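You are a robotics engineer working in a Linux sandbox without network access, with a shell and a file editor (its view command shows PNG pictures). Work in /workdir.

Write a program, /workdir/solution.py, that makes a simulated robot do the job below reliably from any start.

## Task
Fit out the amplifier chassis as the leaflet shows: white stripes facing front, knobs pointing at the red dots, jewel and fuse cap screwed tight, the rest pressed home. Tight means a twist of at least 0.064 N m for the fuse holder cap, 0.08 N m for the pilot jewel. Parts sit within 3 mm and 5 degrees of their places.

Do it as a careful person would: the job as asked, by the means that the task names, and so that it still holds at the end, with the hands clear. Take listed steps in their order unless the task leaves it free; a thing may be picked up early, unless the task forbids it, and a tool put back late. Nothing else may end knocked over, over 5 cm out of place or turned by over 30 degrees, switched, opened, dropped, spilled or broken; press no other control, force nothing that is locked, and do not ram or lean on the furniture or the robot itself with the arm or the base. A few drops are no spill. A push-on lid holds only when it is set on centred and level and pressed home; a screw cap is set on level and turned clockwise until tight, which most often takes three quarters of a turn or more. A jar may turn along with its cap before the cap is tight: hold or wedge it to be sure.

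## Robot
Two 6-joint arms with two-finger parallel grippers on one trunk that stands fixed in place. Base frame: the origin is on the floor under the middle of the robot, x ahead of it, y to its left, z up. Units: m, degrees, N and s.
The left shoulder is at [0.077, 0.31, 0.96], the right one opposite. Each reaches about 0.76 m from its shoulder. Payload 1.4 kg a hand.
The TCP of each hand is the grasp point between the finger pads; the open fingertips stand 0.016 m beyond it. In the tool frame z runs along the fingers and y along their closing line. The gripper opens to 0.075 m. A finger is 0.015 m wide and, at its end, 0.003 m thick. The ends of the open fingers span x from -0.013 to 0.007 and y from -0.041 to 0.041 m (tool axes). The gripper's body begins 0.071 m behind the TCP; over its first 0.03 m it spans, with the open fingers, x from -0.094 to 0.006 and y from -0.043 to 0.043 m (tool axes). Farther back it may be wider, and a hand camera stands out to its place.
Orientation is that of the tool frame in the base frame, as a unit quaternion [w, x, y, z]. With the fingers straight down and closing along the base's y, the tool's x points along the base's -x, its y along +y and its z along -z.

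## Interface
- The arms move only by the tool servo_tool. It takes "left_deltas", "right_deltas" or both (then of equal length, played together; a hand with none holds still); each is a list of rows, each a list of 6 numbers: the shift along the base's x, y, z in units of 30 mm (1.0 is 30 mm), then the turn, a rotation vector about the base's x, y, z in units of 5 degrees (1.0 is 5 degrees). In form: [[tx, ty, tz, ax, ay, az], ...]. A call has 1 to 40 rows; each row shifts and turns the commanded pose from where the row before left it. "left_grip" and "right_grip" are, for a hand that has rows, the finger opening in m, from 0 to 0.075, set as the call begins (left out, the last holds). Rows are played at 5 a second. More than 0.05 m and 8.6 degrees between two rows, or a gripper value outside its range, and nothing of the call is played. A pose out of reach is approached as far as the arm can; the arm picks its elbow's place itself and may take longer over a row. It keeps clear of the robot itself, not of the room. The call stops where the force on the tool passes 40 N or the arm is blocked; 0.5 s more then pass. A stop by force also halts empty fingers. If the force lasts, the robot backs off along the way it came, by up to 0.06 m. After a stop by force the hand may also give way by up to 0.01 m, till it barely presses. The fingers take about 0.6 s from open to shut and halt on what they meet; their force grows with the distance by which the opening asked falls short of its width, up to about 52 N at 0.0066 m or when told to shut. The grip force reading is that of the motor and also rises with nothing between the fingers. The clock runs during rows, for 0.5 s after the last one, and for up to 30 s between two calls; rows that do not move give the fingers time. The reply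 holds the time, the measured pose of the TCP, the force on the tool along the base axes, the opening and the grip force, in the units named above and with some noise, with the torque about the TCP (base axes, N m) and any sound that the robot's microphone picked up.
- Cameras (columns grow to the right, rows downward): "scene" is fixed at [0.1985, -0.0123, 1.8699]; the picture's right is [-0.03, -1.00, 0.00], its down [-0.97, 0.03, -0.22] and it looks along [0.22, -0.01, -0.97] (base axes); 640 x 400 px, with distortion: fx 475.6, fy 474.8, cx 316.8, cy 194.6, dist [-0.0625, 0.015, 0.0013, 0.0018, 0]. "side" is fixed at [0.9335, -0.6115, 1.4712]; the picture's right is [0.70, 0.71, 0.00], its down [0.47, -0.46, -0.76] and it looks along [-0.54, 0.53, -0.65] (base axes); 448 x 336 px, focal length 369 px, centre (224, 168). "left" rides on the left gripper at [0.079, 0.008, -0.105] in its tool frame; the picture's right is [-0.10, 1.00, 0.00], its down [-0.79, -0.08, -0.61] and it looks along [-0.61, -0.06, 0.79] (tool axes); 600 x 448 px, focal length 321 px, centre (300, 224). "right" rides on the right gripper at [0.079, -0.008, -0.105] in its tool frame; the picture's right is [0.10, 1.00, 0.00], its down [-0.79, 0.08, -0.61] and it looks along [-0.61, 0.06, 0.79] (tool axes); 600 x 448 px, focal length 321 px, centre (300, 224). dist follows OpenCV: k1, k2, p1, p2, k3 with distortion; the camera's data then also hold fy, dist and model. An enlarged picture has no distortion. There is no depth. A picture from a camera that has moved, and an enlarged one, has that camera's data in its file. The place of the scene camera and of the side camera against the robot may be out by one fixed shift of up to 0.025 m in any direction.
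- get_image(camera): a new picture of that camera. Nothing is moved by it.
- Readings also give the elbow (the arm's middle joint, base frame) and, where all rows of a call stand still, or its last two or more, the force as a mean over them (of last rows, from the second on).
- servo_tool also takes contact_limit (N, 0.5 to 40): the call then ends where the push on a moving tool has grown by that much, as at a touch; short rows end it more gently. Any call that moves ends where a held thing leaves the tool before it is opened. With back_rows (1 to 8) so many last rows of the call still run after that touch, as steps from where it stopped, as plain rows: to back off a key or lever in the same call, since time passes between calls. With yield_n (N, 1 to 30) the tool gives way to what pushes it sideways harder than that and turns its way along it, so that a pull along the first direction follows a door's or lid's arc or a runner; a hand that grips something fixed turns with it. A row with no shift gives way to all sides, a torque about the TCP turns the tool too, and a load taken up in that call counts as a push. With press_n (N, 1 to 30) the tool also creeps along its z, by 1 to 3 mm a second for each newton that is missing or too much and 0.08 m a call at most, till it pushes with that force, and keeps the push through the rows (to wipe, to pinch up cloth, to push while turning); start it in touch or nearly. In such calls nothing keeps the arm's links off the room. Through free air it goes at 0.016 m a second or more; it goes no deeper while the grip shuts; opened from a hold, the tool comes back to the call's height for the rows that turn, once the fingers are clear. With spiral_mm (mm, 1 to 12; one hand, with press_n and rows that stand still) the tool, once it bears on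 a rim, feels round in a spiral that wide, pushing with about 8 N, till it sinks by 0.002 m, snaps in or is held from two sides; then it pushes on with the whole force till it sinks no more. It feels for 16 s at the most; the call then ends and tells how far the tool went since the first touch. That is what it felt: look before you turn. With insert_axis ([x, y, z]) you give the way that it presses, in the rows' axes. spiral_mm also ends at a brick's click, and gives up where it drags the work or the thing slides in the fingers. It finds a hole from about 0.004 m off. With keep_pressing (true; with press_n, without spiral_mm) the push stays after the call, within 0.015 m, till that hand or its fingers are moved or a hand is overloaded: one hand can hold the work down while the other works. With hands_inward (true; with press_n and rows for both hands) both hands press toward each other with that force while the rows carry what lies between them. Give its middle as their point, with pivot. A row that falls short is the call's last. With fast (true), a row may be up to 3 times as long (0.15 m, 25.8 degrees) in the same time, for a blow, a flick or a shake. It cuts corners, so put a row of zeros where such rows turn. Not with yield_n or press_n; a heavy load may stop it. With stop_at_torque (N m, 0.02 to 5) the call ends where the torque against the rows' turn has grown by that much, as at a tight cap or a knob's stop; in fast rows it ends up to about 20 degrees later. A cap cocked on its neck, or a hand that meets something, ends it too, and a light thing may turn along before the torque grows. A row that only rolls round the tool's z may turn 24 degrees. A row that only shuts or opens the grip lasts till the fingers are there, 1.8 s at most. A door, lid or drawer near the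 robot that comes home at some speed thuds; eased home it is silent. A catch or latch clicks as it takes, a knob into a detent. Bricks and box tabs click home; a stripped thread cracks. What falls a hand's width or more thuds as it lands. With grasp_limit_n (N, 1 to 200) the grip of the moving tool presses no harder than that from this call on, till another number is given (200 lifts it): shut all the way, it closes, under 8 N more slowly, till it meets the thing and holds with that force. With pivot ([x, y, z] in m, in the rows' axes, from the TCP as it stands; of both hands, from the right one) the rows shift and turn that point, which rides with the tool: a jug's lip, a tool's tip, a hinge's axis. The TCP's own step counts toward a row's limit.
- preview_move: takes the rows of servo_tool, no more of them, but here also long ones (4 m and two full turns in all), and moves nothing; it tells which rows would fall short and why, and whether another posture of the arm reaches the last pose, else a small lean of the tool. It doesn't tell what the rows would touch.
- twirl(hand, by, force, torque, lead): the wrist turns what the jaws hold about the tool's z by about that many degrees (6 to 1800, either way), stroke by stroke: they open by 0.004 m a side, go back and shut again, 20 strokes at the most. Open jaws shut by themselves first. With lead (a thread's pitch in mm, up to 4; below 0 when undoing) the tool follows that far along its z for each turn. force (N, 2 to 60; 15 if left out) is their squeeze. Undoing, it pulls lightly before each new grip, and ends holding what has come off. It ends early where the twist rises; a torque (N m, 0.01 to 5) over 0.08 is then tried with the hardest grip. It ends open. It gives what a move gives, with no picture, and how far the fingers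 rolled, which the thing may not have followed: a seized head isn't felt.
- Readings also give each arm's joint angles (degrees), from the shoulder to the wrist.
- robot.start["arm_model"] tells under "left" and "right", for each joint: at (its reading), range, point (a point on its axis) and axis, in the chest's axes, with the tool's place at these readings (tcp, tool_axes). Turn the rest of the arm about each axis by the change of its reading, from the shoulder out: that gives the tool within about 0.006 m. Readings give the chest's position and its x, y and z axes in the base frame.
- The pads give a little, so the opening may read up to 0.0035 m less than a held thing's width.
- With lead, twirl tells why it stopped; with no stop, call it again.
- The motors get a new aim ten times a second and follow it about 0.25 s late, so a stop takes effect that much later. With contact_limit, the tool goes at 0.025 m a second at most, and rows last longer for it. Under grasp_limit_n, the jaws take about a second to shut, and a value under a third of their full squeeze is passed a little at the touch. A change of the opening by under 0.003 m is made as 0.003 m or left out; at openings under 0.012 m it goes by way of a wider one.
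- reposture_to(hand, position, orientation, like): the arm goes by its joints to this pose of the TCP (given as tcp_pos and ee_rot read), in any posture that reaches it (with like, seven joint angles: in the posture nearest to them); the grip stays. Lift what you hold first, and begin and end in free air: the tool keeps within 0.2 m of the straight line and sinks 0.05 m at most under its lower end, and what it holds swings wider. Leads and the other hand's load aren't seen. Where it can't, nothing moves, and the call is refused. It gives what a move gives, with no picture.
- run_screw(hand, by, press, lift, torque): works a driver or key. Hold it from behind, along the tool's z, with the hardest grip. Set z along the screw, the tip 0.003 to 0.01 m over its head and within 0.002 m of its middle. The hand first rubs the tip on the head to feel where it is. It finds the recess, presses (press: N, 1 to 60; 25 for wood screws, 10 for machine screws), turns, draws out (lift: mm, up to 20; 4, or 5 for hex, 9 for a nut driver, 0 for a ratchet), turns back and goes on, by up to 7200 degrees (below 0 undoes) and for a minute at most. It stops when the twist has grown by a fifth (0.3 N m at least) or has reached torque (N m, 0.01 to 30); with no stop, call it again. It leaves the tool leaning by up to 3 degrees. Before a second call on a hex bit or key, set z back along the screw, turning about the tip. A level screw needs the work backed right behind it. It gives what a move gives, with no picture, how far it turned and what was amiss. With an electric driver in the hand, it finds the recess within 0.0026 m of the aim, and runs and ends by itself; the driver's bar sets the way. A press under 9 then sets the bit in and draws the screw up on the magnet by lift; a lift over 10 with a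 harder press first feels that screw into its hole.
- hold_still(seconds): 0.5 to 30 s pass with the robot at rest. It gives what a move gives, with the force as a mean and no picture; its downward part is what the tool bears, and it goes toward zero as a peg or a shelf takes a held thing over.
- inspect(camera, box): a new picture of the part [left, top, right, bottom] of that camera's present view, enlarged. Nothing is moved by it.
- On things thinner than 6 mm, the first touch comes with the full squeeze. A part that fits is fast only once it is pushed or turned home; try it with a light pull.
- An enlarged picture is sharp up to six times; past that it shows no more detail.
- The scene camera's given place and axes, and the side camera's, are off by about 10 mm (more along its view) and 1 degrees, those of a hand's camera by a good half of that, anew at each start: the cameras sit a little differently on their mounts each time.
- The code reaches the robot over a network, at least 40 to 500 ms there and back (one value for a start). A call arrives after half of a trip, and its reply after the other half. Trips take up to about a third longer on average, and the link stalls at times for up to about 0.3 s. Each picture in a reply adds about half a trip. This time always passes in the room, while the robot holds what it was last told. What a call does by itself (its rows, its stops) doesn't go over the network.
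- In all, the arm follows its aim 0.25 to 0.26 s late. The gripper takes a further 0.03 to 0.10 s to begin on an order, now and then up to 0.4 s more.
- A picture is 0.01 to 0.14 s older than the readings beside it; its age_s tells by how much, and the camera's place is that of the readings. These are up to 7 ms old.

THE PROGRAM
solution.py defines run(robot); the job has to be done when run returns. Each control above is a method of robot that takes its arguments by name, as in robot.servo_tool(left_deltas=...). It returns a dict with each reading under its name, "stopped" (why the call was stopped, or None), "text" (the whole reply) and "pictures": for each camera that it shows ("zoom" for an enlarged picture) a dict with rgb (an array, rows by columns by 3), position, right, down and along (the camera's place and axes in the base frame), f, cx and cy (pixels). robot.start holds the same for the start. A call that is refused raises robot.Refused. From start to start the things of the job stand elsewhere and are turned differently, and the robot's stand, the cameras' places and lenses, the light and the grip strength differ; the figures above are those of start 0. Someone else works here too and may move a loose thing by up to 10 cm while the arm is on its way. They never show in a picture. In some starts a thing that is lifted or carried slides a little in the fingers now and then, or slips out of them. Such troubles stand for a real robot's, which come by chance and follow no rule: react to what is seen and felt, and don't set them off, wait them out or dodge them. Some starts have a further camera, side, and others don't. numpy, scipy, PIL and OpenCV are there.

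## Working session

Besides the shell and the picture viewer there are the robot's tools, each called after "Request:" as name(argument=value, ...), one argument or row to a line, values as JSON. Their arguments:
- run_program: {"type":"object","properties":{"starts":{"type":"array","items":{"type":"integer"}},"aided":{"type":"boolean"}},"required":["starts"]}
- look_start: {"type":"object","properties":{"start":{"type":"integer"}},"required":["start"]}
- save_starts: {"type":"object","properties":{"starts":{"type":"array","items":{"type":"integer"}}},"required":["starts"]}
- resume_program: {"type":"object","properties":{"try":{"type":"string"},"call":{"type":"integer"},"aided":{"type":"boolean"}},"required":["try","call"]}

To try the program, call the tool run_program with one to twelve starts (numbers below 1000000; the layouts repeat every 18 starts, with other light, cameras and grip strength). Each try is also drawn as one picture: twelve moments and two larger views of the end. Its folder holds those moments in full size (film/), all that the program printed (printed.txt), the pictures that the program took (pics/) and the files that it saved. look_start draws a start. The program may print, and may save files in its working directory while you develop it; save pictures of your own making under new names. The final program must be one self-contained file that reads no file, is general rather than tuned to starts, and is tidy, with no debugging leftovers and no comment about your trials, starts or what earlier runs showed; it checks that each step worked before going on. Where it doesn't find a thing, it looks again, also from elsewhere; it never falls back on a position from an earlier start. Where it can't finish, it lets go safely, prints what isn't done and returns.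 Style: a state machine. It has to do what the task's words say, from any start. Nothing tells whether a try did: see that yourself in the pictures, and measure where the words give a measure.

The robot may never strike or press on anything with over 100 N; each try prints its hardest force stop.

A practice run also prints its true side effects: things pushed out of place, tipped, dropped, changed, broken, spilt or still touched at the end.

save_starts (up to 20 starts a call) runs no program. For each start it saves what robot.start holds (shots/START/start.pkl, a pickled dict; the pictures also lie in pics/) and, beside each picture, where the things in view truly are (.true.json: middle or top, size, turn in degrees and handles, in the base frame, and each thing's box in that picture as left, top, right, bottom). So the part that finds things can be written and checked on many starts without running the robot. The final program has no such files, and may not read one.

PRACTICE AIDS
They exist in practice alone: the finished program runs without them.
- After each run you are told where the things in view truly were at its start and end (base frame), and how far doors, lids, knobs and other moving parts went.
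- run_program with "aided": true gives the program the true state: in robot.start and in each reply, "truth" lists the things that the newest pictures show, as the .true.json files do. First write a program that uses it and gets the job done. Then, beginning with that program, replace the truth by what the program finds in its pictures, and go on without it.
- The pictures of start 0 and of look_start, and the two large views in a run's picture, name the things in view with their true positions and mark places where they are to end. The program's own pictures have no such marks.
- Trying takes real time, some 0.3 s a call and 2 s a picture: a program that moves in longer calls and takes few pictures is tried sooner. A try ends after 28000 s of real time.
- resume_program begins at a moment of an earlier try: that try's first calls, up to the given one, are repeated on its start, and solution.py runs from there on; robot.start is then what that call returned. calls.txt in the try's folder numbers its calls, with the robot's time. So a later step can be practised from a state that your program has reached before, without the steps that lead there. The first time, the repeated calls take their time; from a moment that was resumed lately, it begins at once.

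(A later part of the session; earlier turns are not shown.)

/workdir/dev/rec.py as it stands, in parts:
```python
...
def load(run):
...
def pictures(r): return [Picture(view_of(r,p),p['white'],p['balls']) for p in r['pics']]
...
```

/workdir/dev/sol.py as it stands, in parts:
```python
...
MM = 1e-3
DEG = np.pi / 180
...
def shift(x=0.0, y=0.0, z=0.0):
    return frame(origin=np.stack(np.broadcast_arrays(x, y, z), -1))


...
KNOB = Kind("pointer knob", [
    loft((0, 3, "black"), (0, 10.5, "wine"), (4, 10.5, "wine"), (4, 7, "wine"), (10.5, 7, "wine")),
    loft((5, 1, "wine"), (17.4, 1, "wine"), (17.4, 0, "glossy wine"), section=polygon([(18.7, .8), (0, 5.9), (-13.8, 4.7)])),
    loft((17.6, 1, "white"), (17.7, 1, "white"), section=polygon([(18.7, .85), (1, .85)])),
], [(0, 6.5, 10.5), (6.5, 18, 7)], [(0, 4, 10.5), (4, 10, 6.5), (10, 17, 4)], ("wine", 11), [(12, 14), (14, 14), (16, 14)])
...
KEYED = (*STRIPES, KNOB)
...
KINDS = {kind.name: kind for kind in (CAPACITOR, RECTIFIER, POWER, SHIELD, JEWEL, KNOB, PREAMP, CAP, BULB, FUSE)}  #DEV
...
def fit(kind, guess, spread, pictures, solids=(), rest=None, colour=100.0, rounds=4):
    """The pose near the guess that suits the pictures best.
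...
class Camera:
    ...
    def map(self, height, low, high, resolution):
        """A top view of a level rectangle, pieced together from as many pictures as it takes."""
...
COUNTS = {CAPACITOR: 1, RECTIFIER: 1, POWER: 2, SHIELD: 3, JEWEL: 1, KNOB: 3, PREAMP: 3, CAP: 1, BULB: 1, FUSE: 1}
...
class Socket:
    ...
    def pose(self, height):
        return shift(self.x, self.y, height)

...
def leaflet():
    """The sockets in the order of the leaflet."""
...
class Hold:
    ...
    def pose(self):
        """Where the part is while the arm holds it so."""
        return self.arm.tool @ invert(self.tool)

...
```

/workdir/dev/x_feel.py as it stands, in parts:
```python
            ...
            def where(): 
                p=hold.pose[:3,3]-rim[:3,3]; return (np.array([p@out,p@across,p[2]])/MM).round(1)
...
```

View /workdir/dev/v/a.png

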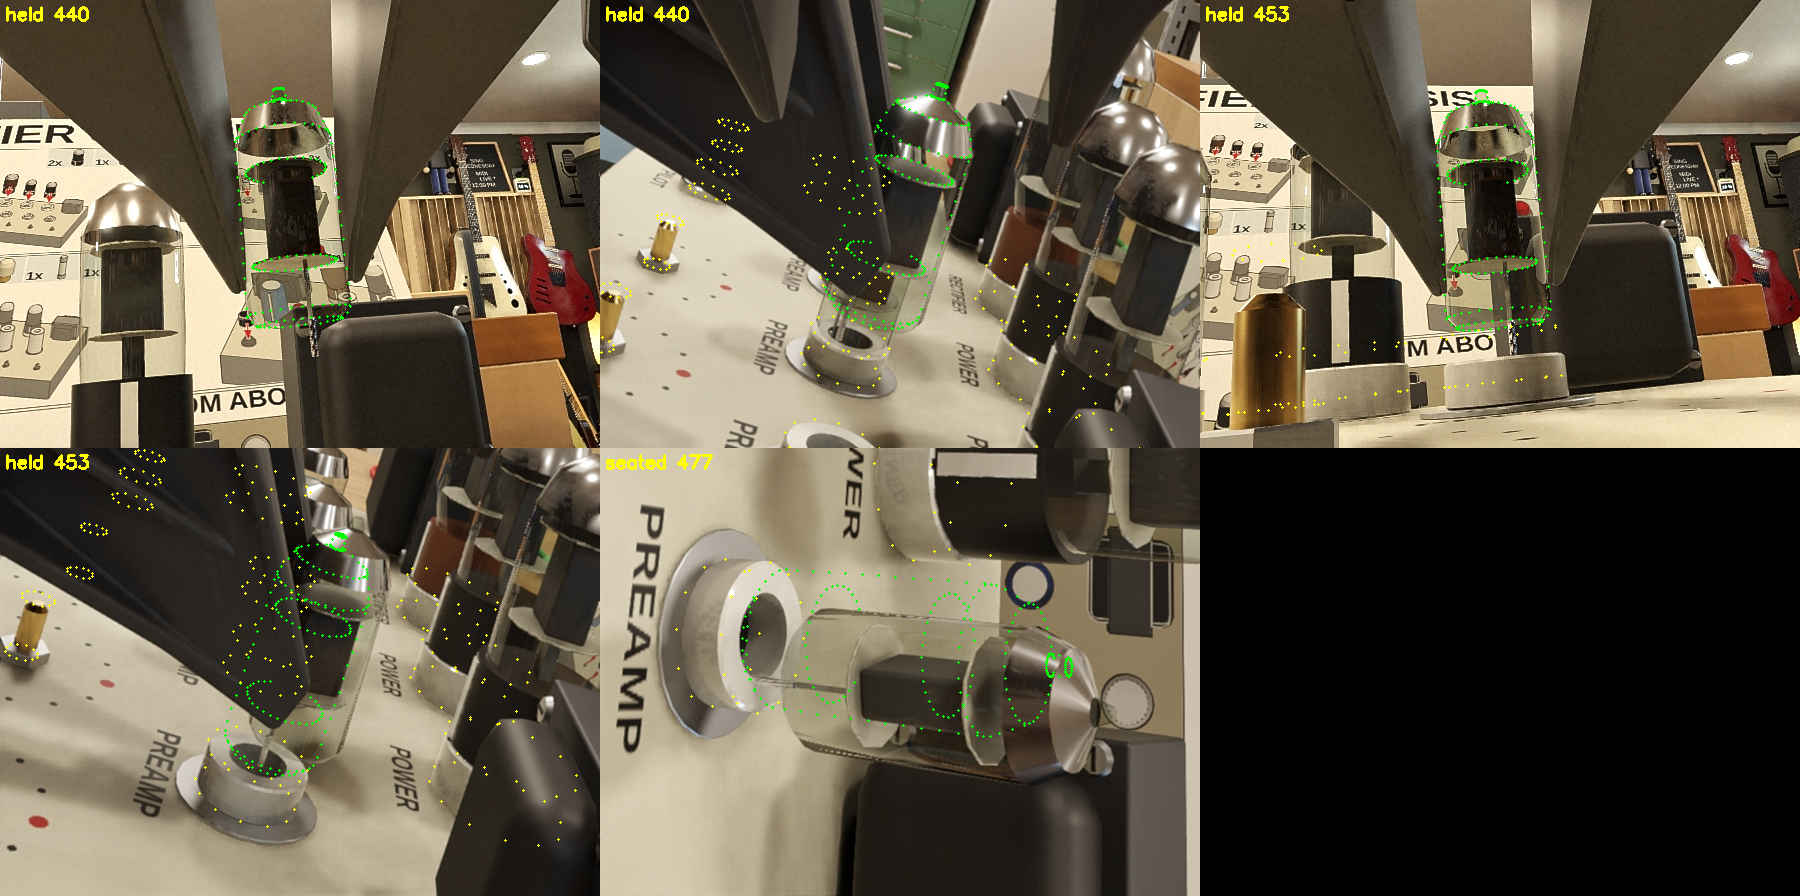

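```bash
cd /workdir/dev; cat > hs.py <<'E'
"held fits after sinking: joint vs observer only"
from rec import *
from multiprocessing import Pool
cv2.setNumThreads(1)
def one(run):
    out=[]; S=leaflet()
    for r in load(run):
        if r['name']=='held' and len(r['pics'])==2 and r['truth']:
            K=r['K']; g=r['guess']; s=min([s for s in S if s.kind is K],key=lambda s:np.hypot(s.x-g[0,3],s.y-g[1,3]))
            if g[2,3]>s.rim+.005: continue
            tz=r['truth']['p'][2]-K.length/2
            if abs(tz-g[2,3])>.03: continue
            P=pictures(r); sp=np.diag([1.5*MM,1.5*MM,2*MM,DEG,DEG,3*DEG*(K is KNOB)])
            ms=[fit(K,shift(z=dz)@g,sp,P[1:],r['solids'],colour=30,rounds=5) for dz in (0,s.rim-g[2,3])]
            out.append((K.name,run,r['n'],*[x*1e3 for x in (tz,g[2,3],r['match']['pose'][2,3],ms[0].pose[2,3],ms[1].pose[2,3])],ms[0].edges,ms[1].edges,ms[0].share,r['match']['edges'],s.rim*1e3,s.free*1e3))
    return out
if __name__=='__main__':
    runs=[os.path.basename(p) for p in sorted(glob.glob('/workdir/runs/03[124]_*'))]
    A=[x for o in Pool(2).map(one,runs,1) for x in o]; pickle.dump(A,open('hs.pkl','wb'))
    q=lambda a:np.percentile(a,[0,5,50,95,100]).round(1)
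    for k in COUNTS:
        a=np.array([x[3:] for x in A if x[0]==k.name]); best=np.where(a[:,5]>=a[:,6],a[:,3],a[:,4])
        print(f'{k.name:16} n{len(a)} true',q(a[:,0]),'guess',q(a[:,1]-a[:,0]),'joint',q(a[:,2]-a[:,0]),'obs',q(best-a[:,0]),'e',np.percentile(a[:,5:7].max(1),[0,5,50]).round(2))
    for x in A:
        thr=(x[-2]+x[-1])/2; best=x[6] if x[8]>=x[9] else x[7]
        if x[3]>thr or x[5]>thr or best>thr: print(x[:3],np.round(x[3:8],1),np.round(x[8:12],2),thr)
E
export OMP_NUM_THREADS=1 OPENBLAS_NUM_THREADS=1; time python3 hs.py 2>&1 | tail -70 | cut -c1-220
```

```text
preamp tube      n68 true [3.5 3.5 3.5 4.5 9.5] guess [-6.  -1.4 -0.5  0.2  0.6] joint [-6.  -1.3 -0.3  0.3  2.3] obs [-1.8 -1.1  0.3  1.6  4.6] e [0.   0.2  0.37]
fuse holder cap  n24 true [ 7.  7.  7. 10. 10.] guess [-2.5 -2.  -0.3  0.   0.3] joint [-2.5 -2.2 -0.6  0.1  0.1] obs [-2.2 -0.3  0.3  1.3  1.8] e [0.17 0.21 0.47]
pilot bulb       n22 true [ 2.  2.  2.  3. 10.] guess [-3.4 -1.6 -0.3  0.3  0.5] joint [-3.4 -2.  -0.8 -0.1  0.2] obs [-1.7 -1.6  6.8  8.8  8.9] e [0.   0.16 0.26]
mains fuse       n25 true [-8.  -7.  -6.  -3.2 10. ] guess [-5.7 -1.9 -0.7  0.4  1.2] joint [-5.8 -2.1 -0.9 -0.1  0.6] obs [-1.8 -1.  13.6 16.3 17.4] e [-0.04  0.01  0.26]
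('can capacitor', '031_start37', 795) [12.  11.5  9.8 13.2 13.3] [0.27 0.27 0.2  0.31] 7.25
('can capacitor', '031_start37', 812) [ 7.   6.1  4.6  7.8 14.6] [0.36 0.16 0.18 0.29] 7.25
('tube shield', '031_start38', 601) [ 2.   1.5  2.1  2.4 53.9] [0.19 0.35 0.35 0.14] 29.5
('tube shield', '031_start38', 638) [42.  42.1 42.4 42.4 54.3] [0.17 0.02 0.75 0.33] 29.5
('tube shield', '031_start38', 648) [43.  43.1 43.2 42.7 57.5] [0.34 0.05 0.79 0.33] 29.5
('tube shield', '031_start38', 658) [43.  43.2 43.6 43.8 54.5] [0.15 0.01 0.78 0.32] 29.5
('mains fuse', '031_start38', 757) [-6.  -7.5 -7.6 -7.6 10.1] [0.01 0.03 0.05 0.46] 3.0
('fuse holder cap', '031_start38', 975) [10.   8.1  8.4 10.  10.4] [0.54 0.54 0.13 0.42] 8.5
('pilot bulb', '031_start43', 755) [ 2.   1.2  1.4  2.  10. ] [0.3  0.37 0.14 0.3 ] 6.0
('mains fuse', '031_start43', 794) [-5.  -6.5 -7.2 -6.   9.7] [-0.03  0.02  0.07  0.44] 3.0
('can capacitor', '031_start43', 849) [7.  4.  3.7 7.1 8.4] [0.36 0.36 0.23 0.25] 7.25
('pilot jewel', '031_start43', 918) [11.  10.2 10.1 11.3 11.3] [0.3  0.3  0.24 0.3 ] 8.5
('pilot jewel', '031_start43', 935) [10.   7.6  7.1 10.7 10.9] [0.37 0.37 0.34 0.34] 8.5
('pilot bulb', '031_start51', 636) [ 2.   2.3  1.6  1.9 10.1] [0.21 0.29 0.18 0.36] 6.0
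('mains fuse', '031_start51', 675) [-5.  -5.  -5.8 -5.1  9.9] [-0.08  0.02  0.03  0.29] 3.0
('fuse holder cap', '031_start51', 897) [10.   8.1  7.9 10.8 10.9] [0.48 0.51 0.21 0.44] 8.5
('pilot bulb', '031_start57', 759) [ 2.   1.6  1.4  1.1 10.1] [0.09 0.29 0.07 0.16] 6.0
('mains fuse', '031_start57', 798) [10.   4.3  4.2  3.7  9.8] [0.33 0.35 0.47 0.29] 3.0
('fuse holder cap', '031_start57', 1053) [10.   7.5  7.5 10.2 10.8] [0.41 0.44 0.51 0.33] 8.5
('pointer knob', '031_start57', 1185) [ 3.  14.3 14.  14.5 14.5] [0.45 0.45 0.64 0.43] 8.75
('preamp tube', '031_start64', 383) [4.5 4.2 4.6 5.6 6.1] [0.36 0.36 0.45 0.38] 6.000000000000001
('tube shield', '031_start64', 605) [ 2.   1.7  2.7  3.1 56.4] [0.17 0.26 0.41 0.17] 29.5
('tube shield', '031_start64', 679) [ 9.   4.8  4.4  3.1 56.2] [0.18 0.27 0.43 0.14] 29.5
('mains fuse', '031_start64', 856) [-6.  -6.4 -6.7 -6.5 10.3] [0.37 0.52 0.14 0.33] 3.0
('can capacitor', '031_start64', 911) [6.  4.3 4.  4.4 9.7] [0.25 0.35 0.2  0.3 ] 7.25
('fuse holder cap', '031_start64', 1095) [10.   8.3  7.7 10.1 10.2] [0.46 0.46 0.18 0.39] 8.5
('pilot bulb', '032_start40', 730) [ 2.   2.5  1.9  1.8 10.8] [0.26 0.39 0.26 0.35] 6.0
('mains fuse', '032_start40', 771) [-4.  -4.7 -4.1 -4.7  9.6] [0.05 0.26 0.05 0.32] 3.0
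('power tube', '032_start42', 263) [ 7.5 17.  17.2 18.  12.1] [0.1  0.12 0.68 0.14] 7.25
('preamp tube', '032_start44', 427) [3.5 3.6 5.8 5.5 8.1] [0.34 0.35 0.46 0.31] 6.000000000000001
('preamp tube', '032_start44', 437) [3.5 4.1 5.7 5.7 7.9] [0.37 0.37 0.43 0.32] 6.000000000000001
('mains fuse', '032_start44', 866) [-7.  -7.4 -7.9 -6.8  9.3] [-0.03  0.27  0.06  0.36] 3.0
('mains fuse', '032_start44', 878) [-6.  -6.1 -6.1 -6.7  9.8] [-0.    0.18  0.05  0.53] 3.0
('can capacitor', '032_start44', 933) [7.  5.3 4.7 8.1 9.2] [0.41 0.39 0.21 0.25] 7.25
('pilot jewel', '032_start44', 1002) [10.   9.9  9.9 11.1 11.2] [0.4  0.4  0.24 0.37] 8.5
('mains fuse', '032_start45', 690) [-7.  -7.7 -7.9 -8.  10.4] [0.01 0.06 0.07 0.38] 3.0
('pilot bulb', '032_start47', 757) [2.  2.1 1.5 1.8 9.2] [0.14 0.16 0.12 0.29] 6.0
('mains fuse', '032_start47', 796) [-5.  -6.  -6.1 -6.   9.7] [-0.04  0.18  0.07  0.6 ] 3.0
('preamp tube', '034_start102', 453) [9.5 3.5 3.5 1.7 8.4] [0.1  0.24 0.66 0.24] 6.000000000000001
('tube shield', '034_start103', 660) [ 9.   3.1  4.4  7.1 58.5] [0.19 0.24 0.5  0.17] 29.5
('mains fuse', '034_start103', 806) [-6.  -6.9 -7.8 -8.2  9.2] [0.14 0.26 0.07 0.3 ] 3.0
('pilot bulb', '034_start104', 755) [2.  1.9 1.6 1.6 9.6] [0.23 0.26 0.17 0.31] 6.0
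('pilot bulb', '034_start105', 630) [2.  1.7 1.1 2.3 9.9] [0.14 0.24 0.11 0.25] 6.0
('mains fuse', '034_start105', 670) [-5.  -5.1 -6.7 -5.1  9.5] [0.16 0.23 0.07 0.25] 3.0
('can capacitor', '034_start105', 723) [8.  6.4 6.3 8.3 9.5] [0.37 0.38 0.16 0.32] 7.25
('pilot bulb', '034_start106', 686) [ 2.   1.1  0.7  2.  10.1] [0.21 0.26 0.11 0.2 ] 6.0
('can capacitor', '034_start106', 799) [7.  6.4 4.6 8.5 9.2] [0.28 0.29 0.16 0.26] 7.25
('tube shield', '034_start107', 656) [61.  60.8 60.7 61.6 56.2] [0.03 0.01 0.02 0.45] 29.5
('tube shield', '034_start107', 668) [59.  58.6 58.6 58.7 55.9] [0.01 0.01 0.04 0.44] 29.5
('tube shield', '034_start107', 684) [ 3.   1.6  1.6  1.6 55.4] [0.   0.02 0.   0.53] 29.5
('tube shield', '034_start107', 700) [ 3.   0.8  0.4  0.9 56.9] [0.03 0.05 0.   0.45] 29.5
('pilot bulb', '034_start107', 896) [ 3.   2.5 -0.4  1.4  9.6] [0.06 0.28 0.15 0.31] 6.0
('pilot bulb', '034_start107', 907) [ 3.   2.6  2.2  1.8 10. ] [0.15 0.16 0.26 0.52] 6.0
('mains fuse', '034_start107', 970) [-5.  -5.9 -5.9 -5.8 10.6] [0.   0.31 0.04 0.38] 3.0
('mains fuse', '034_start107', 981) [-3.  -4.4 -5.1 -4.9  9.2] [-0.19  0.5   0.06  0.54] 3.0
('pilot bulb', '034_start108', 795) [ 2.   1.9  1.7  1.9 10.9] [0.19 0.29 0.23 0.23] 6.0
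('can capacitor', '034_start108', 911) [7.  6.3 5.1 7.4 8.1] [0.35 0.34 0.16 0.32] 7.25
('fuse holder cap', '034_start109', 953) [7.  6.6 6.1 8.5 8.8] [0.38 0.39 0.15 0.28] 8.5
('tube shield', '034_start110', 511) [ 2.   2.1  2.   3.1 55. ] [0.25 0.26 0.58 0.18] 29.5
('pilot bulb', '034_start110', 678) [10.   6.6  8.   8.7 10.9] [0.11 0.56 0.26 0.32] 6.0
('mains fuse', '034_start110', 784) [-5.  -5.6 -5.9 -5.9 10.7] [0.01 0.04 0.07 0.53] 3.0
('can capacitor', '034_start110', 838) [ 6.   4.8  4.   7.3 12.5] [0.27 0.12 0.16 0.29] 7.25
('fuse holder cap', '034_start110', 996) [10.   8.1  8.3  7.8 10.3] [0.17 0.07 0.19 0.42] 8.5
('fuse holder cap', '034_start110', 1008) [10.   8.   8.1  7.7 10.1] [0.14 0.18 0.17 0.43] 8.5
('pilot bulb', '034_start111', 743) [2.  1.9 1.2 1.6 9.8] [0.22 0.25 0.21 0.31] 6.0
('fuse holder cap', '034_start111', 1013) [10.   8.3  9.8  9.7 10.1] [0.35 0.3  0.62 0.34] 8.5
real	0m58.454s
user	1m48.392s
sys	0m1.638s
```

```bash
cd /workdir; for r in 031_start38 031_start51 031_start57 031_start64 034_start110 034_start111; do echo "--- $r"; awk '/== seat fuse holder cap/{p=1} /== tick_off fuse holder cap/{p=0} p' runs/$r/trace.txt | grep -v "approach\|bearings\|drift" | sed 's/fuse holder //' | cut -c1-125 | awk '/screwed/{n++; if(n>2) next} {print}' | head -22; done
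```

```text
--- 031_start38
== seat cap #960 t=1635
  held cap [-68.6 150.7  45.8] ax [0.01 0.02 1.  ] e0.49 c0.75 s0.90 moved [-0.7  0.2  0.6] 1d ERR [ 2.4  0.7 -1.2] tilt 1/0 
    rubbed [0. 0.] [-0.3 -0.4 -1.7]
    rubbed [-0.3  1.1] [-0.1 -1.3 -1.6]
    rubbed [-1.3 -0.8] [-0.7 -1.5 -1.1]
  felt [-0.7 -1.5  8.9]
    sink 1.5 N [-0.5 -1.7  8. ]
  held cap [-68.9 148.2  18.4] ax [0.01 0.   1.  ] e0.42 c0.91 s0.92 moved [-1.2 -0.   0.3] 1d ERR [ 0.1  2.2 -1.6] tilt 0/1 
== screw cap #977 t=1678
  stroke -165 of -1120 left slant 35 [-1. -3. 19.]
  grip 18.3 of 19.0 off [ 1.   0.7  2.2  0.1 -0.1 -0. ]
    screwed 165 M [0.08, -0.03, 0.01] [-1.3 -2.3  1.2]
    screwed 330 M [-0.01, -0.05, 0.05] [-1.1 -1.2 -0.1]
    stopped at -116 stopped in row 16 (left hand): the torque grew by the amount asked; the commanded pose is now the measure
    stopped at -10 stopped in row 3 (left hand): the torque grew by the amount asked; the commanded pose is now the measured 
== inspect cap #1023 t=1806
  seated cap [-67.9 150.3  14.3] ax [0.01 0.01 1.  ] e0.60 c0.61 s1.00 moved [ 0.1  0.3 -0.7] 1d ERR [0.1 0.3 0.3] tilt 1/0 y
  angle 0.0
--- 031_start51
== seat cap #878 t=1271
  held cap [-70.6 148.4  44.1] ax [0.   0.01 1.  ] e0.39 c0.62 s0.94 moved [-1.4  0.4  0.1] 1d ERR [ 0.4 -0.6  0.1] tilt 1/1 
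    rubbed [0. 0.] [ 1.1  0.2 -0.2]
    rubbed [-0.3  1.1] [0.1 1.5 0. ]
    rubbed [-1.3 -0.8] [-0.4  1.5 -0. ]
  felt [-0.4  1.5 10. ]
    sink 1.5 N [-0.2  0.4  9.8]
    sink 4 N [-0.6  0.2  9.2]
    sink 4 N [-0.6  0.5  9.1]
    sink 8 N [-1.4  1.   8.1]
    sink 8 N [-1.5  0.7  8.3]
  held cap [-68.3 150.5  17.9] ax [-0.   -0.02  1.  ] e0.44 c0.67 s0.93 moved [ 0.8  0.3 -0.1] 1d ERR [-0.3 -0.5 -2.1] tilt 1
== screw cap #899 t=1315
  stroke -170 of -1120 left slant 28 [-4. -2. 23.]
  grip 18.1 of 19.0 off [-0.2  1.1 -0.4  0.2  0.2 -0. ]
    screwed 170 M [-0.01, -0.01, -0.02] [-1.8 -0.9 -3.1]
    screwed 340 M [-0.02, 0.13, 0.01] [-1.5 -1.7  0.7]
    stopped at -123 stopped in row 17 (left hand): the torque grew by the amount asked; the commanded pose is now the measure
    stopped at -10 stopped in row 3 (left hand): the torque grew by the amount asked; the commanded pose is now the measured 
== inspect cap #946 t=1435
  seated cap [-68.  150.   13.8] ax [ 0.01 -0.01  1.  ] e0.59 c0.74 s1.00 moved [ 0.  -0.  -1.2] 0d ERR [ 1.  -0.  -0.2] tilt
  angle 0.0
--- 031_start57
== seat cap #1035 t=1702
  held cap [-68.3 150.6  43.5] ax [-0. -0.  1.] e0.44 c0.94 s0.84 moved [0.2 1.2 0.9] 0d ERR [-0.3  0.6  0.5] tilt 0/0 yaw -1
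    rubbed [0. 0.] [-0.2 -0.  -0.6]
    rubbed [-0.3  1.1] [-1.4 -0.6 -0.5]
    rubbed [-1.3 -0.8] [-1.7  0.  -0.5]
  felt [-1.7  0.   9.5]
    sink 1.5 N [-1.6 -0.1  9.3]
    sink 4 N [-2.   0.2  8.7]
    sink 4 N [-2.2 -0.6  8.4]
    sink 8 N [-2.4 -0.6  7.4]
  held cap [-71.3 149.3  17.5] ax [0.01 0.01 1.  ] e0.33 c0.95 s0.89 moved [0.4 0.1 0. ] 0d ERR [-1.3  0.3 -2.5] tilt 1/1 yaw
  held cap [-72.6 148.3  39. ] ax [0.01 0.01 1.  ] e0.45 c0.92 s0.87 moved [ 0.4 -0.1  0.4] 1d ERR [-0.6 -0.7  1. ] tilt 1/1 
    rubbed [-0.3  0.3] [-0.9  0.2 -0. ]
    rubbed [-0.5 -1.1] [-0.6  0.2 -0.2]
    rubbed [ 1.6 -0.3] [ 0.4  0.6 -3.1]
  felt [0.4 0.6 6.9]
  held cap [-68.6 150.5  17.1] ax [0. 0. 1.] e0.40 c0.93 s0.89 moved [ 0.3  0.1 -0.2] 1d ERR [-0.6  0.5  0.1] tilt 0/0 yaw -1
== screw cap #1067 t=1784
  stroke -165 of -1120 left slant 35 [ 3. -1. 19.]
  grip 18.4 of 19.0 off [-0.3  0.2 -0.8  0.2  0.3 -0.1]
    screwed 165 M [0.03, -0.02, 0.03] [-0.6  1.  -1.2]
    screwed 330 M [0.07, 0.15, 0.02] [-0.8 -0.1  0. ]
--- 031_start64
== seat cap #1079 t=1554
  held cap [-67.9 152.4  44.3] ax [-0.01 -0.    1.  ] e0.63 c0.58 s0.91 moved [-1.5  0.9  0.7] 0d ERR [1.1 0.4 0.3] tilt 0/0 
    rubbed [0. 0.] [-1.1  0.6 -1. ]
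    rubbed [-0.3  1.1] [-1.8  0.2 -1. ]
    rubbed [-1.3 -0.8] [-3.1 -0.6 -1. ]
  felt [-3.1 -0.6  9. ]
    sink 1.5 N [-3.  -0.6  8.5]
    sink 4 N [-3.2 -1.1  7.8]
  held cap [-69.8 148.4  17.7] ax [ 0.01 -0.    1.  ] e0.39 c0.69 s0.92 moved [ 1.5  0.2 -0.6] 1d ERR [ 1.2  0.4 -2.3] tilt 1
== screw cap #1097 t=1595
  stroke -175 of -1120 left slant 35 [-3. -1. 19.]
!! Trouble something is in the hand's way #1104
== recover cap #1104 t=1607
== survey cap #1106 t=1610
== inspect cap #1115 t=1615
  seated cap [-67.9 149.4  17. ] ax [ 0.01 -0.01  1.  ] e0.59 c0.83 s1.00 moved [ 0.1 -0.6  2. ] 1d ERR [ 0.1 -0.6 -0. ] tilt
  angle 0.0
== screw cap #1118 t=1620
  stroke -135 of -1120 left slant 35 [-0. -0. 15.]
  grip 18.2 of 19.0 off [ 0.4 -0.6 -0.7 -0.1 -0.   0.2]
    screwed 135 M [-0.06, 0.17, 0.01] [-1.2 -0.2 -1.5]
    screwed 270 M [0.14, 0.0, 0.03] [-0.8 -0.5  0.7]
--- 034_start110
== seat cap #982 t=1444
  held cap [-65.4 150.4  43.4] ax [ 0. -0.  1.] e0.47 c0.72 s0.85 moved [ 2.1  0.9 -0.5] 1d ERR [ 2.6  1.4 -1.6] tilt 0/1 yaw
    rubbed [0. 0.] [-1.2 -0.8 -2. ]
    rubbed [-0.3  1.1] [-1.6  0.1 -2. ]
    rubbed [-1.3 -0.8] [-2.4 -0.  -2. ]
  felt [-2.4 -0.   8. ]
  held cap [-71.1 149.3  18.3] ax [0.   0.01 1.  ] e0.42 c0.81 s0.86 moved [-0.  -0.8  0.1] 1d ERR [ 0.9  2.3 -1.7] tilt 0/1 
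  held cap [-71.8 148.7  32.8] ax [0.   0.01 1.  ] e0.48 c0.66 s0.86 moved [ 0.8 -0.1 -0.1] 0d ERR [ 1.2  2.7 -1.2] tilt 1/0 
    rubbed [-0.3  0.3] [-0.7 -0.1 -2. ]
    rubbed [-0.5 -1.1] [-1.  -0.9 -2.2]
    rubbed [ 1.6 -0.3] [ 0.5  0.8 -2.2]
  felt [0.5 0.8 7.8]
  held cap [-68.2 150.3  18.1] ax [ 0.02 -0.    1.  ] e0.43 c0.84 s0.89 moved [ 0.2 -0.6  0.1] 1d ERR [ 0.8  2.3 -1.9] tilt 1
== screw cap #1010 t=1508
  stroke -165 of -1120 left slant 35 [-3.  2. 19.]
  grip 12.4 of 19.0 off [ 0.6 -0.2 -1.2  0.   0.   0.2]
!! Trouble the fingers missed the part #1019
== recover cap #1019 t=1525
== survey cap #1021 t=1527
== inspect cap #1030 t=1532
  seated cap [-68.1 150.   15.6] ax [-0.01 -0.    1.  ] e0.01 c-0.41 s0.97 moved [-0.1  0.   0.6] 1d ERR [16.9 25.   5.6] til
== survey cap #1033 t=1538
--- 034_start111
== seat cap #997 t=1681
  held cap [-68.6 150.2  41.8] ax [-0. -0.  1.] e0.40 c0.97 s0.92 moved [ 0.5  0.6 -0.1] 0d ERR [-0.6  0.2 -0.2] tilt 0/0 yaw
    rubbed [0. 0.] [-0.1 -0.6 -0.7]
    rubbed [-0.3  1.1] [-0.4 -0.4 -0.8]
    rubbed [-1.3 -0.8] [-0.9 -0.3 -0.9]
  felt [-0.9 -0.3  9.1]
    sink 1.5 N [-0.7 -0.   9.2]
    sink 4 N [-1.1  0.4  7.9]
  held cap [-69.7 148.8  19.7] ax [-0.02  0.07  1.  ] e0.34 c0.96 s0.93 moved [ 0.9 -1.6  1.4] 4d ERR [-0.7 -0.2 -0.3] tilt 4
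  held cap [-73.6 149.2  35. ] ax [0.01 0.01 1.  ] e0.41 c0.97 s0.89 moved [ 0.2  1.5 -1.1] 4d ERR [-1.6 -0.8  0. ] tilt 1/1 
    rubbed [-0.3  0.3] [-0.5  1.2 -0.5]
    rubbed [-0.5 -1.1] [ 0.   0.7 -3.1]
  felt [0.  0.7 6.9]
  held cap [-69.  149.2  17.1] ax [0.   0.04 1.  ] e0.34 c0.95 s0.91 moved [ 0.6 -0.6  0.2] 3d ERR [-1.  -0.8  0.1] tilt 2/0 
== screw cap #1026 t=1754
  stroke -165 of -1120 left slant 28 [ 5. -1. 23.]
  grip 18.5 of 19.0 off [-0.1  0.6 -0.1  0.2  0.2 -0.1]
    screwed 165 M [0.02, 0.16, 0.01] [-0.9  0.2 -1.2]
    screwed 330 M [0.0, -0.02, 0.04] [-0.3 -1.9  0.2]
    stopped at -6 stopped in row 3 (left hand): the torque grew by the amount asked; the commanded pose is now the measured o
== inspect cap #1066 t=1862
  seated cap [-67.9 150.3  13.9] ax [ 0.01 -0.    1.  ] e0.59 c0.66 s1.00 moved [ 0.1  0.3 -1.1] 1d ERR [ 0.1  0.3 -0.1] tilt
```

```bash
cd /workdir/dev; python3 - <<'E'
import pickle,numpy as np,collections
A=pickle.load(open('hs.pkl','rb'))
for k in sorted({x[0] for x in A}):
    a=np.array([x[3:] for x in A if x[0]==k]); print(f'{k:16}',dict(sorted(collections.Counter(a[:,0].round(1).tolist()).items())),'guess-true',np.percentile(a[:,1]-a[:,0],[0,5,50,95,100]).round(1),'joint-true',np.percentile(a[:,2]-a[:,0],[0,5,50,95,100]).round(1))
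E
cd ..; for r in 034_start105 034_start107 034_start110; do echo "--- $r"; awk '/== seat can capacitor/{p=1} /== tick_off can cap/{p=0} p' runs/$r/trace.txt | grep -v "approach\|bearings\|drift" | sed 's/can capacitor//' | cut -c1-135 > /tmp/c.txt; head -12 /tmp/c.txt; echo ...; tail -14 /tmp/c.txt; done
```

```text
can capacitor    {6.0: 13, 7.0: 6, 8.0: 1, 12.0: 1} guess-true [-3.  -3.  -1.6 -0.6 -0.5] joint-true [-3.4 -3.3 -2.4 -1.7 -1.3]
fuse holder cap  {7.0: 17, 10.0: 7} guess-true [-2.5 -2.  -0.3  0.   0.3] joint-true [-2.5 -2.2 -0.6  0.1  0.1]
mains fuse       {-8.0: 1, -7.0: 4, -6.0: 8, -5.0: 6, -4.0: 4, -3.0: 1, 10.0: 1} guess-true [-5.7 -1.9 -0.7  0.4  1.2] joint-true [-5.8 -2.1 -0.9 -0.1  0.6]
pilot bulb       {2.0: 16, 3.0: 5, 10.0: 1} guess-true [-3.4 -1.6 -0.3  0.3  0.5] joint-true [-3.4 -2.  -0.8 -0.1  0.2]
pilot jewel      {7.0: 20, 10.0: 2, 11.0: 1} guess-true [-2.4 -2.1 -0.2  0.2  0.2] joint-true [-2.9 -1.3 -0.1  0.4  0.5]
pointer knob     {3.0: 10, 4.0: 40, 5.0: 5} guess-true [-1.1 -0.8  0.2  1.4 11.3] joint-true [-1.4 -0.8  0.1  1.8 11. ]
power tube       {2.5: 43, 3.5: 3, 7.5: 1} guess-true [-1.3 -1.1 -0.5  0.3  9.5] joint-true [-1.5 -1.1 -0.3  0.4  9.7]
preamp tube      {3.5: 59, 4.5: 8, 9.5: 1} guess-true [-6.  -1.4 -0.5  0.2  0.6] joint-true [-6.  -1.3 -0.3  0.3  2.3]
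rectifier tube   {2.5: 24, 3.5: 2} guess-true [-1.8 -1.1 -0.1  0.5  0.9] joint-true [-1.4 -1.   0.   0.8  1. ]
tube shield      {2.0: 36, 3.0: 7, 4.0: 4, 8.0: 1, 9.0: 27, 10.0: 1, 14.0: 1, 42.0: 1, 43.0: 2, 59.0: 1, 61.0: 1} guess-true [-5.9 -4.2 -0.7  0.3  0.8] joint-true [-25.5  -8.2  -0.7   0.4   0.9]
--- 034_start105
== seat  #706 t=1004
  held  [-16.2 125.1  69.3] ax [ 0.03 -0.01  1.  ] e0.31 c0.52 s0.94 moved [-0.9 -0.1  0.1] 1d ERR [-0.2  2.1 -0.7] tilt 2/2 yaw -108.0
    rubbed [0. 0.] [-1.2 -0.2 -2.8]
  felt [-1.2 -0.2  9.7]
    sink 1.5 N [-0.9  0.4  9.3]
    sink 4 N [-1.3  0.5  8.4]
    sink 4 N [-1.   0.9  8.8]
    sink 8 N [-1.8  0.5  6.6]
    sink 8 N [-1.4  1.3  6.4]
  held  [-12.2 125.9  46.3] ax [-0.01 -0.    1.  ] e0.32 c0.33 s0.97 moved [ 1.3 -0.6 -0.1] 2d ERR [-0.2  0.9 -1.7] tilt 1/1 yaw -107.0
== inspect  #725 t=1033
  seated  [-14.5 125.4  46.7] ax [-0.07  0.01  1.  ] e0.28 c0.65 s0.95 moved [-2.5  0.4  4.7] 4d ERR [-0.5  0.4  0.7] tilt 4/4 yaw -107
...
    twist left 0.5
  shove 16 lean [0. 0.] give [-0.   5.9  3.4  4.1 -0.  -0. ] room 18
    pressed z 1.7
  shove 21 lean [0. 0.] give [-0.   7.7  4.4  5.4 -0.  -0. ] room 18
    pressed z 1.5
  shove 26 lean [0. 0.] give [-0.   9.6  5.5  6.6 -0.  -0. ] room 19
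    pressed z 1.3
  shove 31 lean [0.05 0.  ] give [ 0.1 11.2  6.2  5.5  0.4  0.1] room 19
   >>> # 757 ['heard: snap']
    pressed z -2.8
== inspect  #759 t=1077
  seated  [-13.6 124.4  41.6] ax [-0.04 -0.01  1.  ] e0.28 c0.45 s0.97 moved [-1.6 -0.6 -1.5] 2d ERR [-0.6 -0.6  0.6] tilt 2/2 yaw -90.
  stripe 1.22 at -4.8
  angle 0.9
--- 034_start107
== seat  #1015 t=1773
  held  [-16.3 124.8  59.1] ax [-0.02  0.01  1.  ] e0.11 c0.23 s0.99 moved [  1.6  -0.5 -12. ] 2d ERR [-5.3  2.8  5.1] tilt 1/18 yaw -1
  held  [-10.  122.3  54.3] ax [ 0.2  -0.09  0.98] e0.16 c0.31 s0.99 moved [  7.9  -3.  -16.8] 12d ERR [1.  0.3 0.3] tilt 13/18 yaw -11
  held  [-18.4 125.5  53.6] ax [-0.12  0.04  0.99] e0.12 c0.11 s0.97 moved [ -0.5   0.2 -17.4] 8d ERR [-7.4  3.5 -0.4] tilt 7/18 yaw -1
    rubbed [0. 0.] [ 3.2 -1.1 -2.1]
    rubbed [-0.3  1.1] [ 3.6 -0.4 -2.5]
  felt [ 3.6 -0.4 10. ]
    sink 1.5 N [ 3.3 -0.2  9.3]
    sink 1.5 N [ 3.4 -0.4  9.5]
    sink 4 N [3.2 0.2 8.2]
    sink 4 N [3.3 0.2 8.6]
    sink 8 N [2.1 0.4 5.2]
...
  grip 33.6 of 34.8 off [ 0.2  0.1 -0.2 -0.2 -0.   0.2]
  shove 16 lean [0. 0.] give [-0.1  6.2  3.7  6.9 -0.3  0. ] room 18
    pressed z 2.8
  shove 21 lean [0. 0.] give [-0.1  8.2  4.9  9.1 -0.4  0. ] room 19
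    pressed z 2.3
  shove 26 lean [ 0.   -0.05] give [-0.6 10.1  6.  10.4 -1.8 -0.4] room 19
    pressed z 1.8
  shove 31 lean [0.05 0.  ] give [ 0.1 11.9  6.9 11.2  0.2  0.2] room 20
   >>> # 1071 ['heard: snap']
    pressed z -0.8
== inspect  #1073 t=1866
  seated  [-10.1 124.4  42.6] ax [ 0.05 -0.02  1.  ] e0.27 c0.70 s0.99 moved [ 1.9 -0.6 -1.5] 3d ERR [-1.1  0.4  0.6] tilt 3/4 yaw -89.
  stripe 1.11 at 4.2
  angle 2.6
--- 034_start110
== seat  #818 t=1178
  held  [-13.5 126.7  72.8] ax [ 0.05 -0.03  1.  ] e0.32 c0.25 s0.92 moved [0.2 0.3 0.9] 3d ERR [ 1.5 -0.3  1.8] tilt 3/1 yaw -112.0
    rubbed [0. 0.] [ 0.1  0.8 -1.9]
    rubbed [-0.3  1.1] [-0.1  0.7 -2.4]
    rubbed [-1.3 -0.8] [-0.1  0.2 -1.9]
  felt [-0.1  0.2 10.6]
    sink 1.5 N [-0.2  0.3 10.1]
    sink 4 N [-0.7  0.3  8.3]
    sink 4 N [-0.5  0.2  8. ]
    sink 8 N [-1.3  0.4  4.8]
    sink 8 N [-1.5  0.4  4. ]
    sink 8 N [-1.4  0.2  4.4]
...
== fasten  #859 t=1242
  stroke -0 of -0 left slant 28 [-0.  0. 37.]
  grip 33.4 of 34.8 off [ 0.1  0.  -1.1 -0.2  0.1  0. ]
  shove 16 lean [0. 0.] give [-0.   6.2  3.8  7.7 -0.3  0. ] room 21
    pressed z 1.8
  shove 21 lean [0. 0.] give [-0.   8.2  5.  10.1 -0.4  0. ] room 22
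    pressed z 1.3
  shove 26 lean [0.05 0.  ] give [ 0.2 10.   5.9 10.7  0.1  0.2] room 22
   >>> # 870 ['heard: snap']
    pressed z -2.3
== inspect  #872 t=1261
  seated  [-13.2 124.9  42.3] ax [-0.04  0.    1.  ] e0.31 c0.57 s1.00 moved [-1.2 -0.1 -1.5] 2d ERR [-1.2 -0.1  1.3] tilt 2/1 yaw -91.
  stripe 1.17 at -2.8
  angle -0.1
```

```bash
cd /workdir/dev; cat > tl.py <<'E'
"tilts and offsets of seated parts at the last sighting"
from rec import *
import collections
T=collections.defaultdict(list)
S=leaflet()
for p in sorted(glob.glob('/workdir/runs/'+sys.argv[1]+'_*')):
    run=os.path.basename(p); R=load(run); last={}
    for r in R:
        for t in r['truths']:
            for i,s in enumerate(S):
                if s.kind.name==t['name'] and np.hypot(t['p'][0]-s.x,t['p'][1]-s.y)<.006 and t['p'][2]<s.home+s.kind.length/2+.003: last[i]=t
    for i,t in last.items():
        s=S[i]; T[s.kind.name].append((t['tilt'],np.hypot(t['p'][0]-s.x,t['p'][1]-s.y)*1e3,(t['p'][2]-s.kind.length/2)*1e3,t['yaw'],run))
for k,v in T.items():
    a=np.array([x[:4] for x in v],float)
    print(f'{k:16} tilt',dict(sorted(collections.Counter(a[:,0].astype(int).tolist()).items())),'off max',a[:,1].max().round(1),'z',dict(collections.Counter(a[:,2].round(1).tolist())),'yaw',(a[:,3].min(),a[:,3].max()) if KINDS[k] in KEYED else '')
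print([(x[0],x[4]) for x in T['can capacitor'] if x[0]>1])
E
python3 tl.py '03[124]'; cd ..; grep -h "seated can cap" runs/03[124]_*/trace.txt | awk '{print $(NF-2)}' | sort | uniq -c | tr '\n' ';'; echo;  awk '/== seat can capacitor/{p=1} /== tick_off can cap/{p=0} p' runs/034_start107/trace.txt | grep -v "approach\|bearings\|drift\|sink\|shove" | sed 's/can capacitor//' | cut -c1-150 | sed -n 8,40p
```

```text
rectifier tube   tilt {0: 24} off max 1.0 z {1.5: 24} yaw (np.float64(-93.0), np.float64(-89.0))
power tube       tilt {0: 46} off max 0.0 z {1.5: 46} yaw (np.float64(-92.0), np.float64(-88.0))
preamp tube      tilt {0: 65} off max 1.0 z {2.5: 65} yaw 
tube shield      tilt {0: 63} off max 1.0 z {1.0: 61, 2.0: 2} yaw 
pilot bulb       tilt {0: 20} off max 1.0 z {1.0: 20} yaw 
mains fuse       tilt {0: 20, 180: 1} off max 1.0 z {-12.0: 21} yaw 
can capacitor    tilt {0: 17, 1: 2, 2: 1} off max 1.0 z {1.0: 18, 2.0: 2} yaw (np.float64(-91.0), np.float64(-89.0))
pilot jewel      tilt {0: 20} off max 1.0 z {4.0: 20} yaw 
fuse holder cap  tilt {0: 20} off max 1.0 z {4.0: 20} yaw 
pointer knob     tilt {0: 45} off max 2.0 z {3.0: 45} yaw (np.float64(-92.0), np.float64(-90.0))
[(2, '034_start107')]
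      2 0/0;      4 0/1;      5 1/0;     11 1/1;      2 1/2;      1 1/3;      2 2/0;      9 2/1;     11 2/2;      1 2/3;      6 3/0;      2 3/1;      1 3/2;      1 3/3;      1 3/4;      3 4/4;      2 4/5;
  held  [ -7.1 125.8  43.8] ax [0.11 0.03 0.99] e0.23 c0.21 s0.94 moved [ 2.1  0.1 -0.9] 6d ERR [ 1.9  1.8 -2.2] tilt 6/5 yaw -115.0
== inspect  #1040 t=1817
  seated  [ -9.3 125.6  47. ] ax [0.07 0.   1.  ] e0.25 c0.70 s0.99 moved [2.7 0.6 5. ] 4d ERR [-0.3  1.6  1. ] tilt 4/5 yaw -115.0
  stripe 1.27 at -26.2
  angle -25.9
== fasten  #1043 t=1819
  stroke 26 of 26 left slant 28 [-0.  0. 37.]
  grip 33.4 of 34.8 off [ 0.2 -0.7 -1.7  0.  -0.2  0. ]
    twist left 0.8
    twist left -0.1
== inspect  #1057 t=1842
  seated  [ -9.4 125.3  47.1] ax [0.06 0.   1.  ] e0.25 c0.56 s0.99 moved [2.6 0.3 3. ] 4d ERR [-0.4  0.3  1.1] tilt 4/5 yaw -89.0
  stripe 1.16 at 0.2
  angle 0.2
== fasten  #1060 t=1844
  stroke -0 of -0 left slant 28 [-0.  0. 37.]
  grip 33.6 of 34.8 off [ 0.2  0.1 -0.2 -0.2 -0.   0.2]
    pressed z 2.8
    pressed z 2.3
    pressed z 1.8
   >>> # 1071 ['heard: snap']
    pressed z -0.8
== inspect  #1073 t=1866
  seated  [-10.1 124.4  42.6] ax [ 0.05 -0.02  1.  ] e0.27 c0.70 s0.99 moved [ 1.9 -0.6 -1.5] 3d ERR [-1.1  0.4  0.6] tilt 3/4 yaw -89.0
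  stripe 1.11 at 4.2
  angle 2.6
```

```bash
cd /workdir; ls runs | sed 's/_start/:/' | tr '\n' ' ' | cut -c1-1400; echo; for f in runs/0{25,26,27,28,29,30}_*/trace.txt; do awk -v f=$f '/== fasten mains fuse/{p=1;print f; next} /==/{p=0} p && /shove|snap|pressed|pull|stopped/' $f | cut -c1-60 | tr '\n' ';' | cut -c1-700; done; echo; grep -i -n "fuse" start0/pics/000_scene.json | head -3; python3 - <<'E'
import json,glob
j=json.load(open(glob.glob('/workdir/shots/0/pics/*scene.true.json')[0])); 
print(type(j), j.keys() if isinstance(j,dict) else j[0])
E
```

```text
003:0 004:0 004:4 005:0 006:0 006:11 007:0 008:0 009:0 010:0 011:0 012:0 013:0 014:0 015:0 016:0 017:0 018:0 019:0 020:0 021:0 022:0 023:19 023:20 023:21 023:22 023:23 023:24 023:25 023:26 023:27 024:28 024:29 024:30 024:31 024:32 024:33 024:34 024:35 025:0 025:19 025:22 025:24 025:25 025:26 026:0 026:19 026:20 026:22 026:25 026:29 027:0 027:19 027:22 027:25 027:26 027:29 028:0 028:19 028:20 028:21 028:22 028:23 029:0 029:19 029:22 029:25 029:26 029:29 030:36 030:39 030:41 030:46 030:50 030:53 031:2 031:37 031:38 031:43 031:51 031:57 031:64 032:2 032:40 032:42 032:44 032:45 032:47 032:48 033:42 033:48 033:49 033:52 033:54 033:68 034:100 034:101 034:102 034:103 034:104 034:105 034:106 034:107 034:108 034:109 034:110 034:111 

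runs/025_start24/trace.txt;  shove 16 lean [0. 0.] give [-0.   5.   2.9  1.3  4.6  0.2];    pressed z -11.1;  shove 21 lean [0. 0.] give [-0.   6.6  3.8  1.8  6.   0.3];    pressed z -11.3;  shove 26 lean [0. 0.] give [-0.   8.1  4.7  2.2  7.5  0.3];    pressed z -11.6;  shove 31 lean [0. 0.] give [-0.   9.7  5.6  2.6  8.9  0.4];    pressed z -11.7;  shove 36 lean [0.05 0.  ] give [ 0.1 11.1  6.1  0.1 10.4  ;    pressed z -10.1;  shove 41 lean [0.05 0.  ] give [ 0.1 12.6  6.9  0.2 11.8  ;    pressed z -11.9;    pull rise 8.1;runs/025_start24/trace.txt;  shove 16 lean [0. 0.] give [-0.   5.1  2.6 -2.1  2.8  0.2];    pressed z -11.1;  shove 21 lean [0. 0.] give [-0.   6.6  3.4 -2.7  3.7  0.3];
runs/026_start19/trace.txt;  shove 12 lean [0. 0.] give [ 0.   3.9  2.1  0.   3.2 -0.2];    pressed z -12.3;
runs/026_start29/trace.txt;  shove 12 lean [0. 0.] give [-0.   4.1  2.3  1.7 -2.7 -0.2];    pressed z -12.5;
runs/027_start29/trace.txt;  shove 12 lean [0. 0.] give [-0.   4.1  2.3  1.6 -2.7 -0.2];    pressed z -7.9;
runs/029_start19/trace.txt;  shove 12 lean [0. 0.] give [ 0.   3.9  2.1  0.1  3.2 -0.2];    pressed z -13.8;
runs/029_start26/trace.txt;  shove 12 lean [0. 0.] give [-0.   3.8  2.2  1.1 -3.3 -0.1];    pressed z -12.1;
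runs/029_start29/trace.txt;  shove 12 lean [0. 0.] give [-0.   4.1  2.3  1.5 -2.7 -0.2];    pressed z -12.4;
runs/030_start41/trace.txt;  shove 12 lean [0. 0.] give [-0.   3.9  2.2  0.8 -3.1 -0.1];    pressed z -11.4;
runs/030_start53/trace.txt;  shove 12 lean [0. 0.] give [-0.   4.1  2.3  1.3  4.2  0. ];    pressed z -12.2;

<class 'dict'> dict_keys(['time_s', 'things'])
```

```bash
cd /workdir; for f in runs/0{25,26,27,28,29,30,31,32,34}_*/trace.txt; do grep -n "left the tool" $f | cut -d: -f1 | while read n; do echo "--- $f $(head -$n $f | grep '^==' | tail -1) $(sed -n ${n}p $f | grep -o 'row [0-9]*' | head -1) $(sed -n ${n}p $f | grep -o '#[0-9]*$')"; tail -n +$n $f | grep -m1 "search\|seated" | cut -c1-140; done; done; echo; grep -c "left the tool" runs/0{25,26,27,28,29,30,31,32,34}_*/calls.txt | grep -v ":0"
```

```text
--- runs/025_start25/trace.txt == seat pointer knob #401 t=510 row 3 #441
  seated pointer knob [-62.2 -12.2  11.6] ax [-0.    0.01  1.  ] e0.32 c-0.29 s0.99 moved [-0.2 -0.2 -1.4] 13d ERR [   6.8 -123.2    2.6] ti
--- runs/029_start26/trace.txt == put_down fuse holder cap #473 t=740 row 4 #475
  search tube shield [ -71.7 -281.9  -25.9] ax [1.   0.02 0.09] e0.35 c0.82 s1.00 ERR [43.3 51.1 18.1] tilt 85/90 yaw 74.0
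--- runs/030_start46/trace.txt == pick tube shield #600 t=1107 row 3 #611
  search tube shield [ 102.  -224.1  -44.5] ax [0.49 0.87 0.  ] e0.25 c0.54 s1.00 ERR [ 0.   0.9 -0.5] tilt 90/90 yaw -30.0
--- runs/030_start53/trace.txt == put_down tube shield #779 t=1149 row 19 #781
  search tube shield [-125.4   23.8  -43.7] ax [ 0.5  -0.86 -0.03] e0.20 c0.46 s1.00 ERR [3.6 2.8 1.3] tilt 92/90 yaw -151.0
--- runs/030_start53/trace.txt == seat tube shield #968 t=1479 row 5 #970
  search tube shield [-264.5  -72.   -42.4] ax [-0.12 -0.99 -0.07] e0.19 c0.46 s1.00 ERR [-3.5  1.   1.6] tilt 94/90 yaw -11.0
--- runs/032_start47/trace.txt == put_down power tube #196 t=322 row 1 #198
  search power tube [ 82.6 248.1 -42. ] ax [-0.18 -0.98 -0.  ] e0.35 c0.76 s0.94 ERR [ 0.6 -0.9 -0. ] tilt 90/92 yaw -21.0
--- runs/032_start48/trace.txt == put_down tube shield #597 t=845 row 9 #599
  search tube shield none
--- runs/034_start109/trace.txt == put_down tube shield #617 t=1012 row 11 #619
  search tube shield [-249.7  -96.2  -43.7] ax [ 1.    0.1  -0.03] e0.22 c0.71 s1.00 ERR [-0.7 -0.2  1.3] tilt 92/89 yaw 96.0
```

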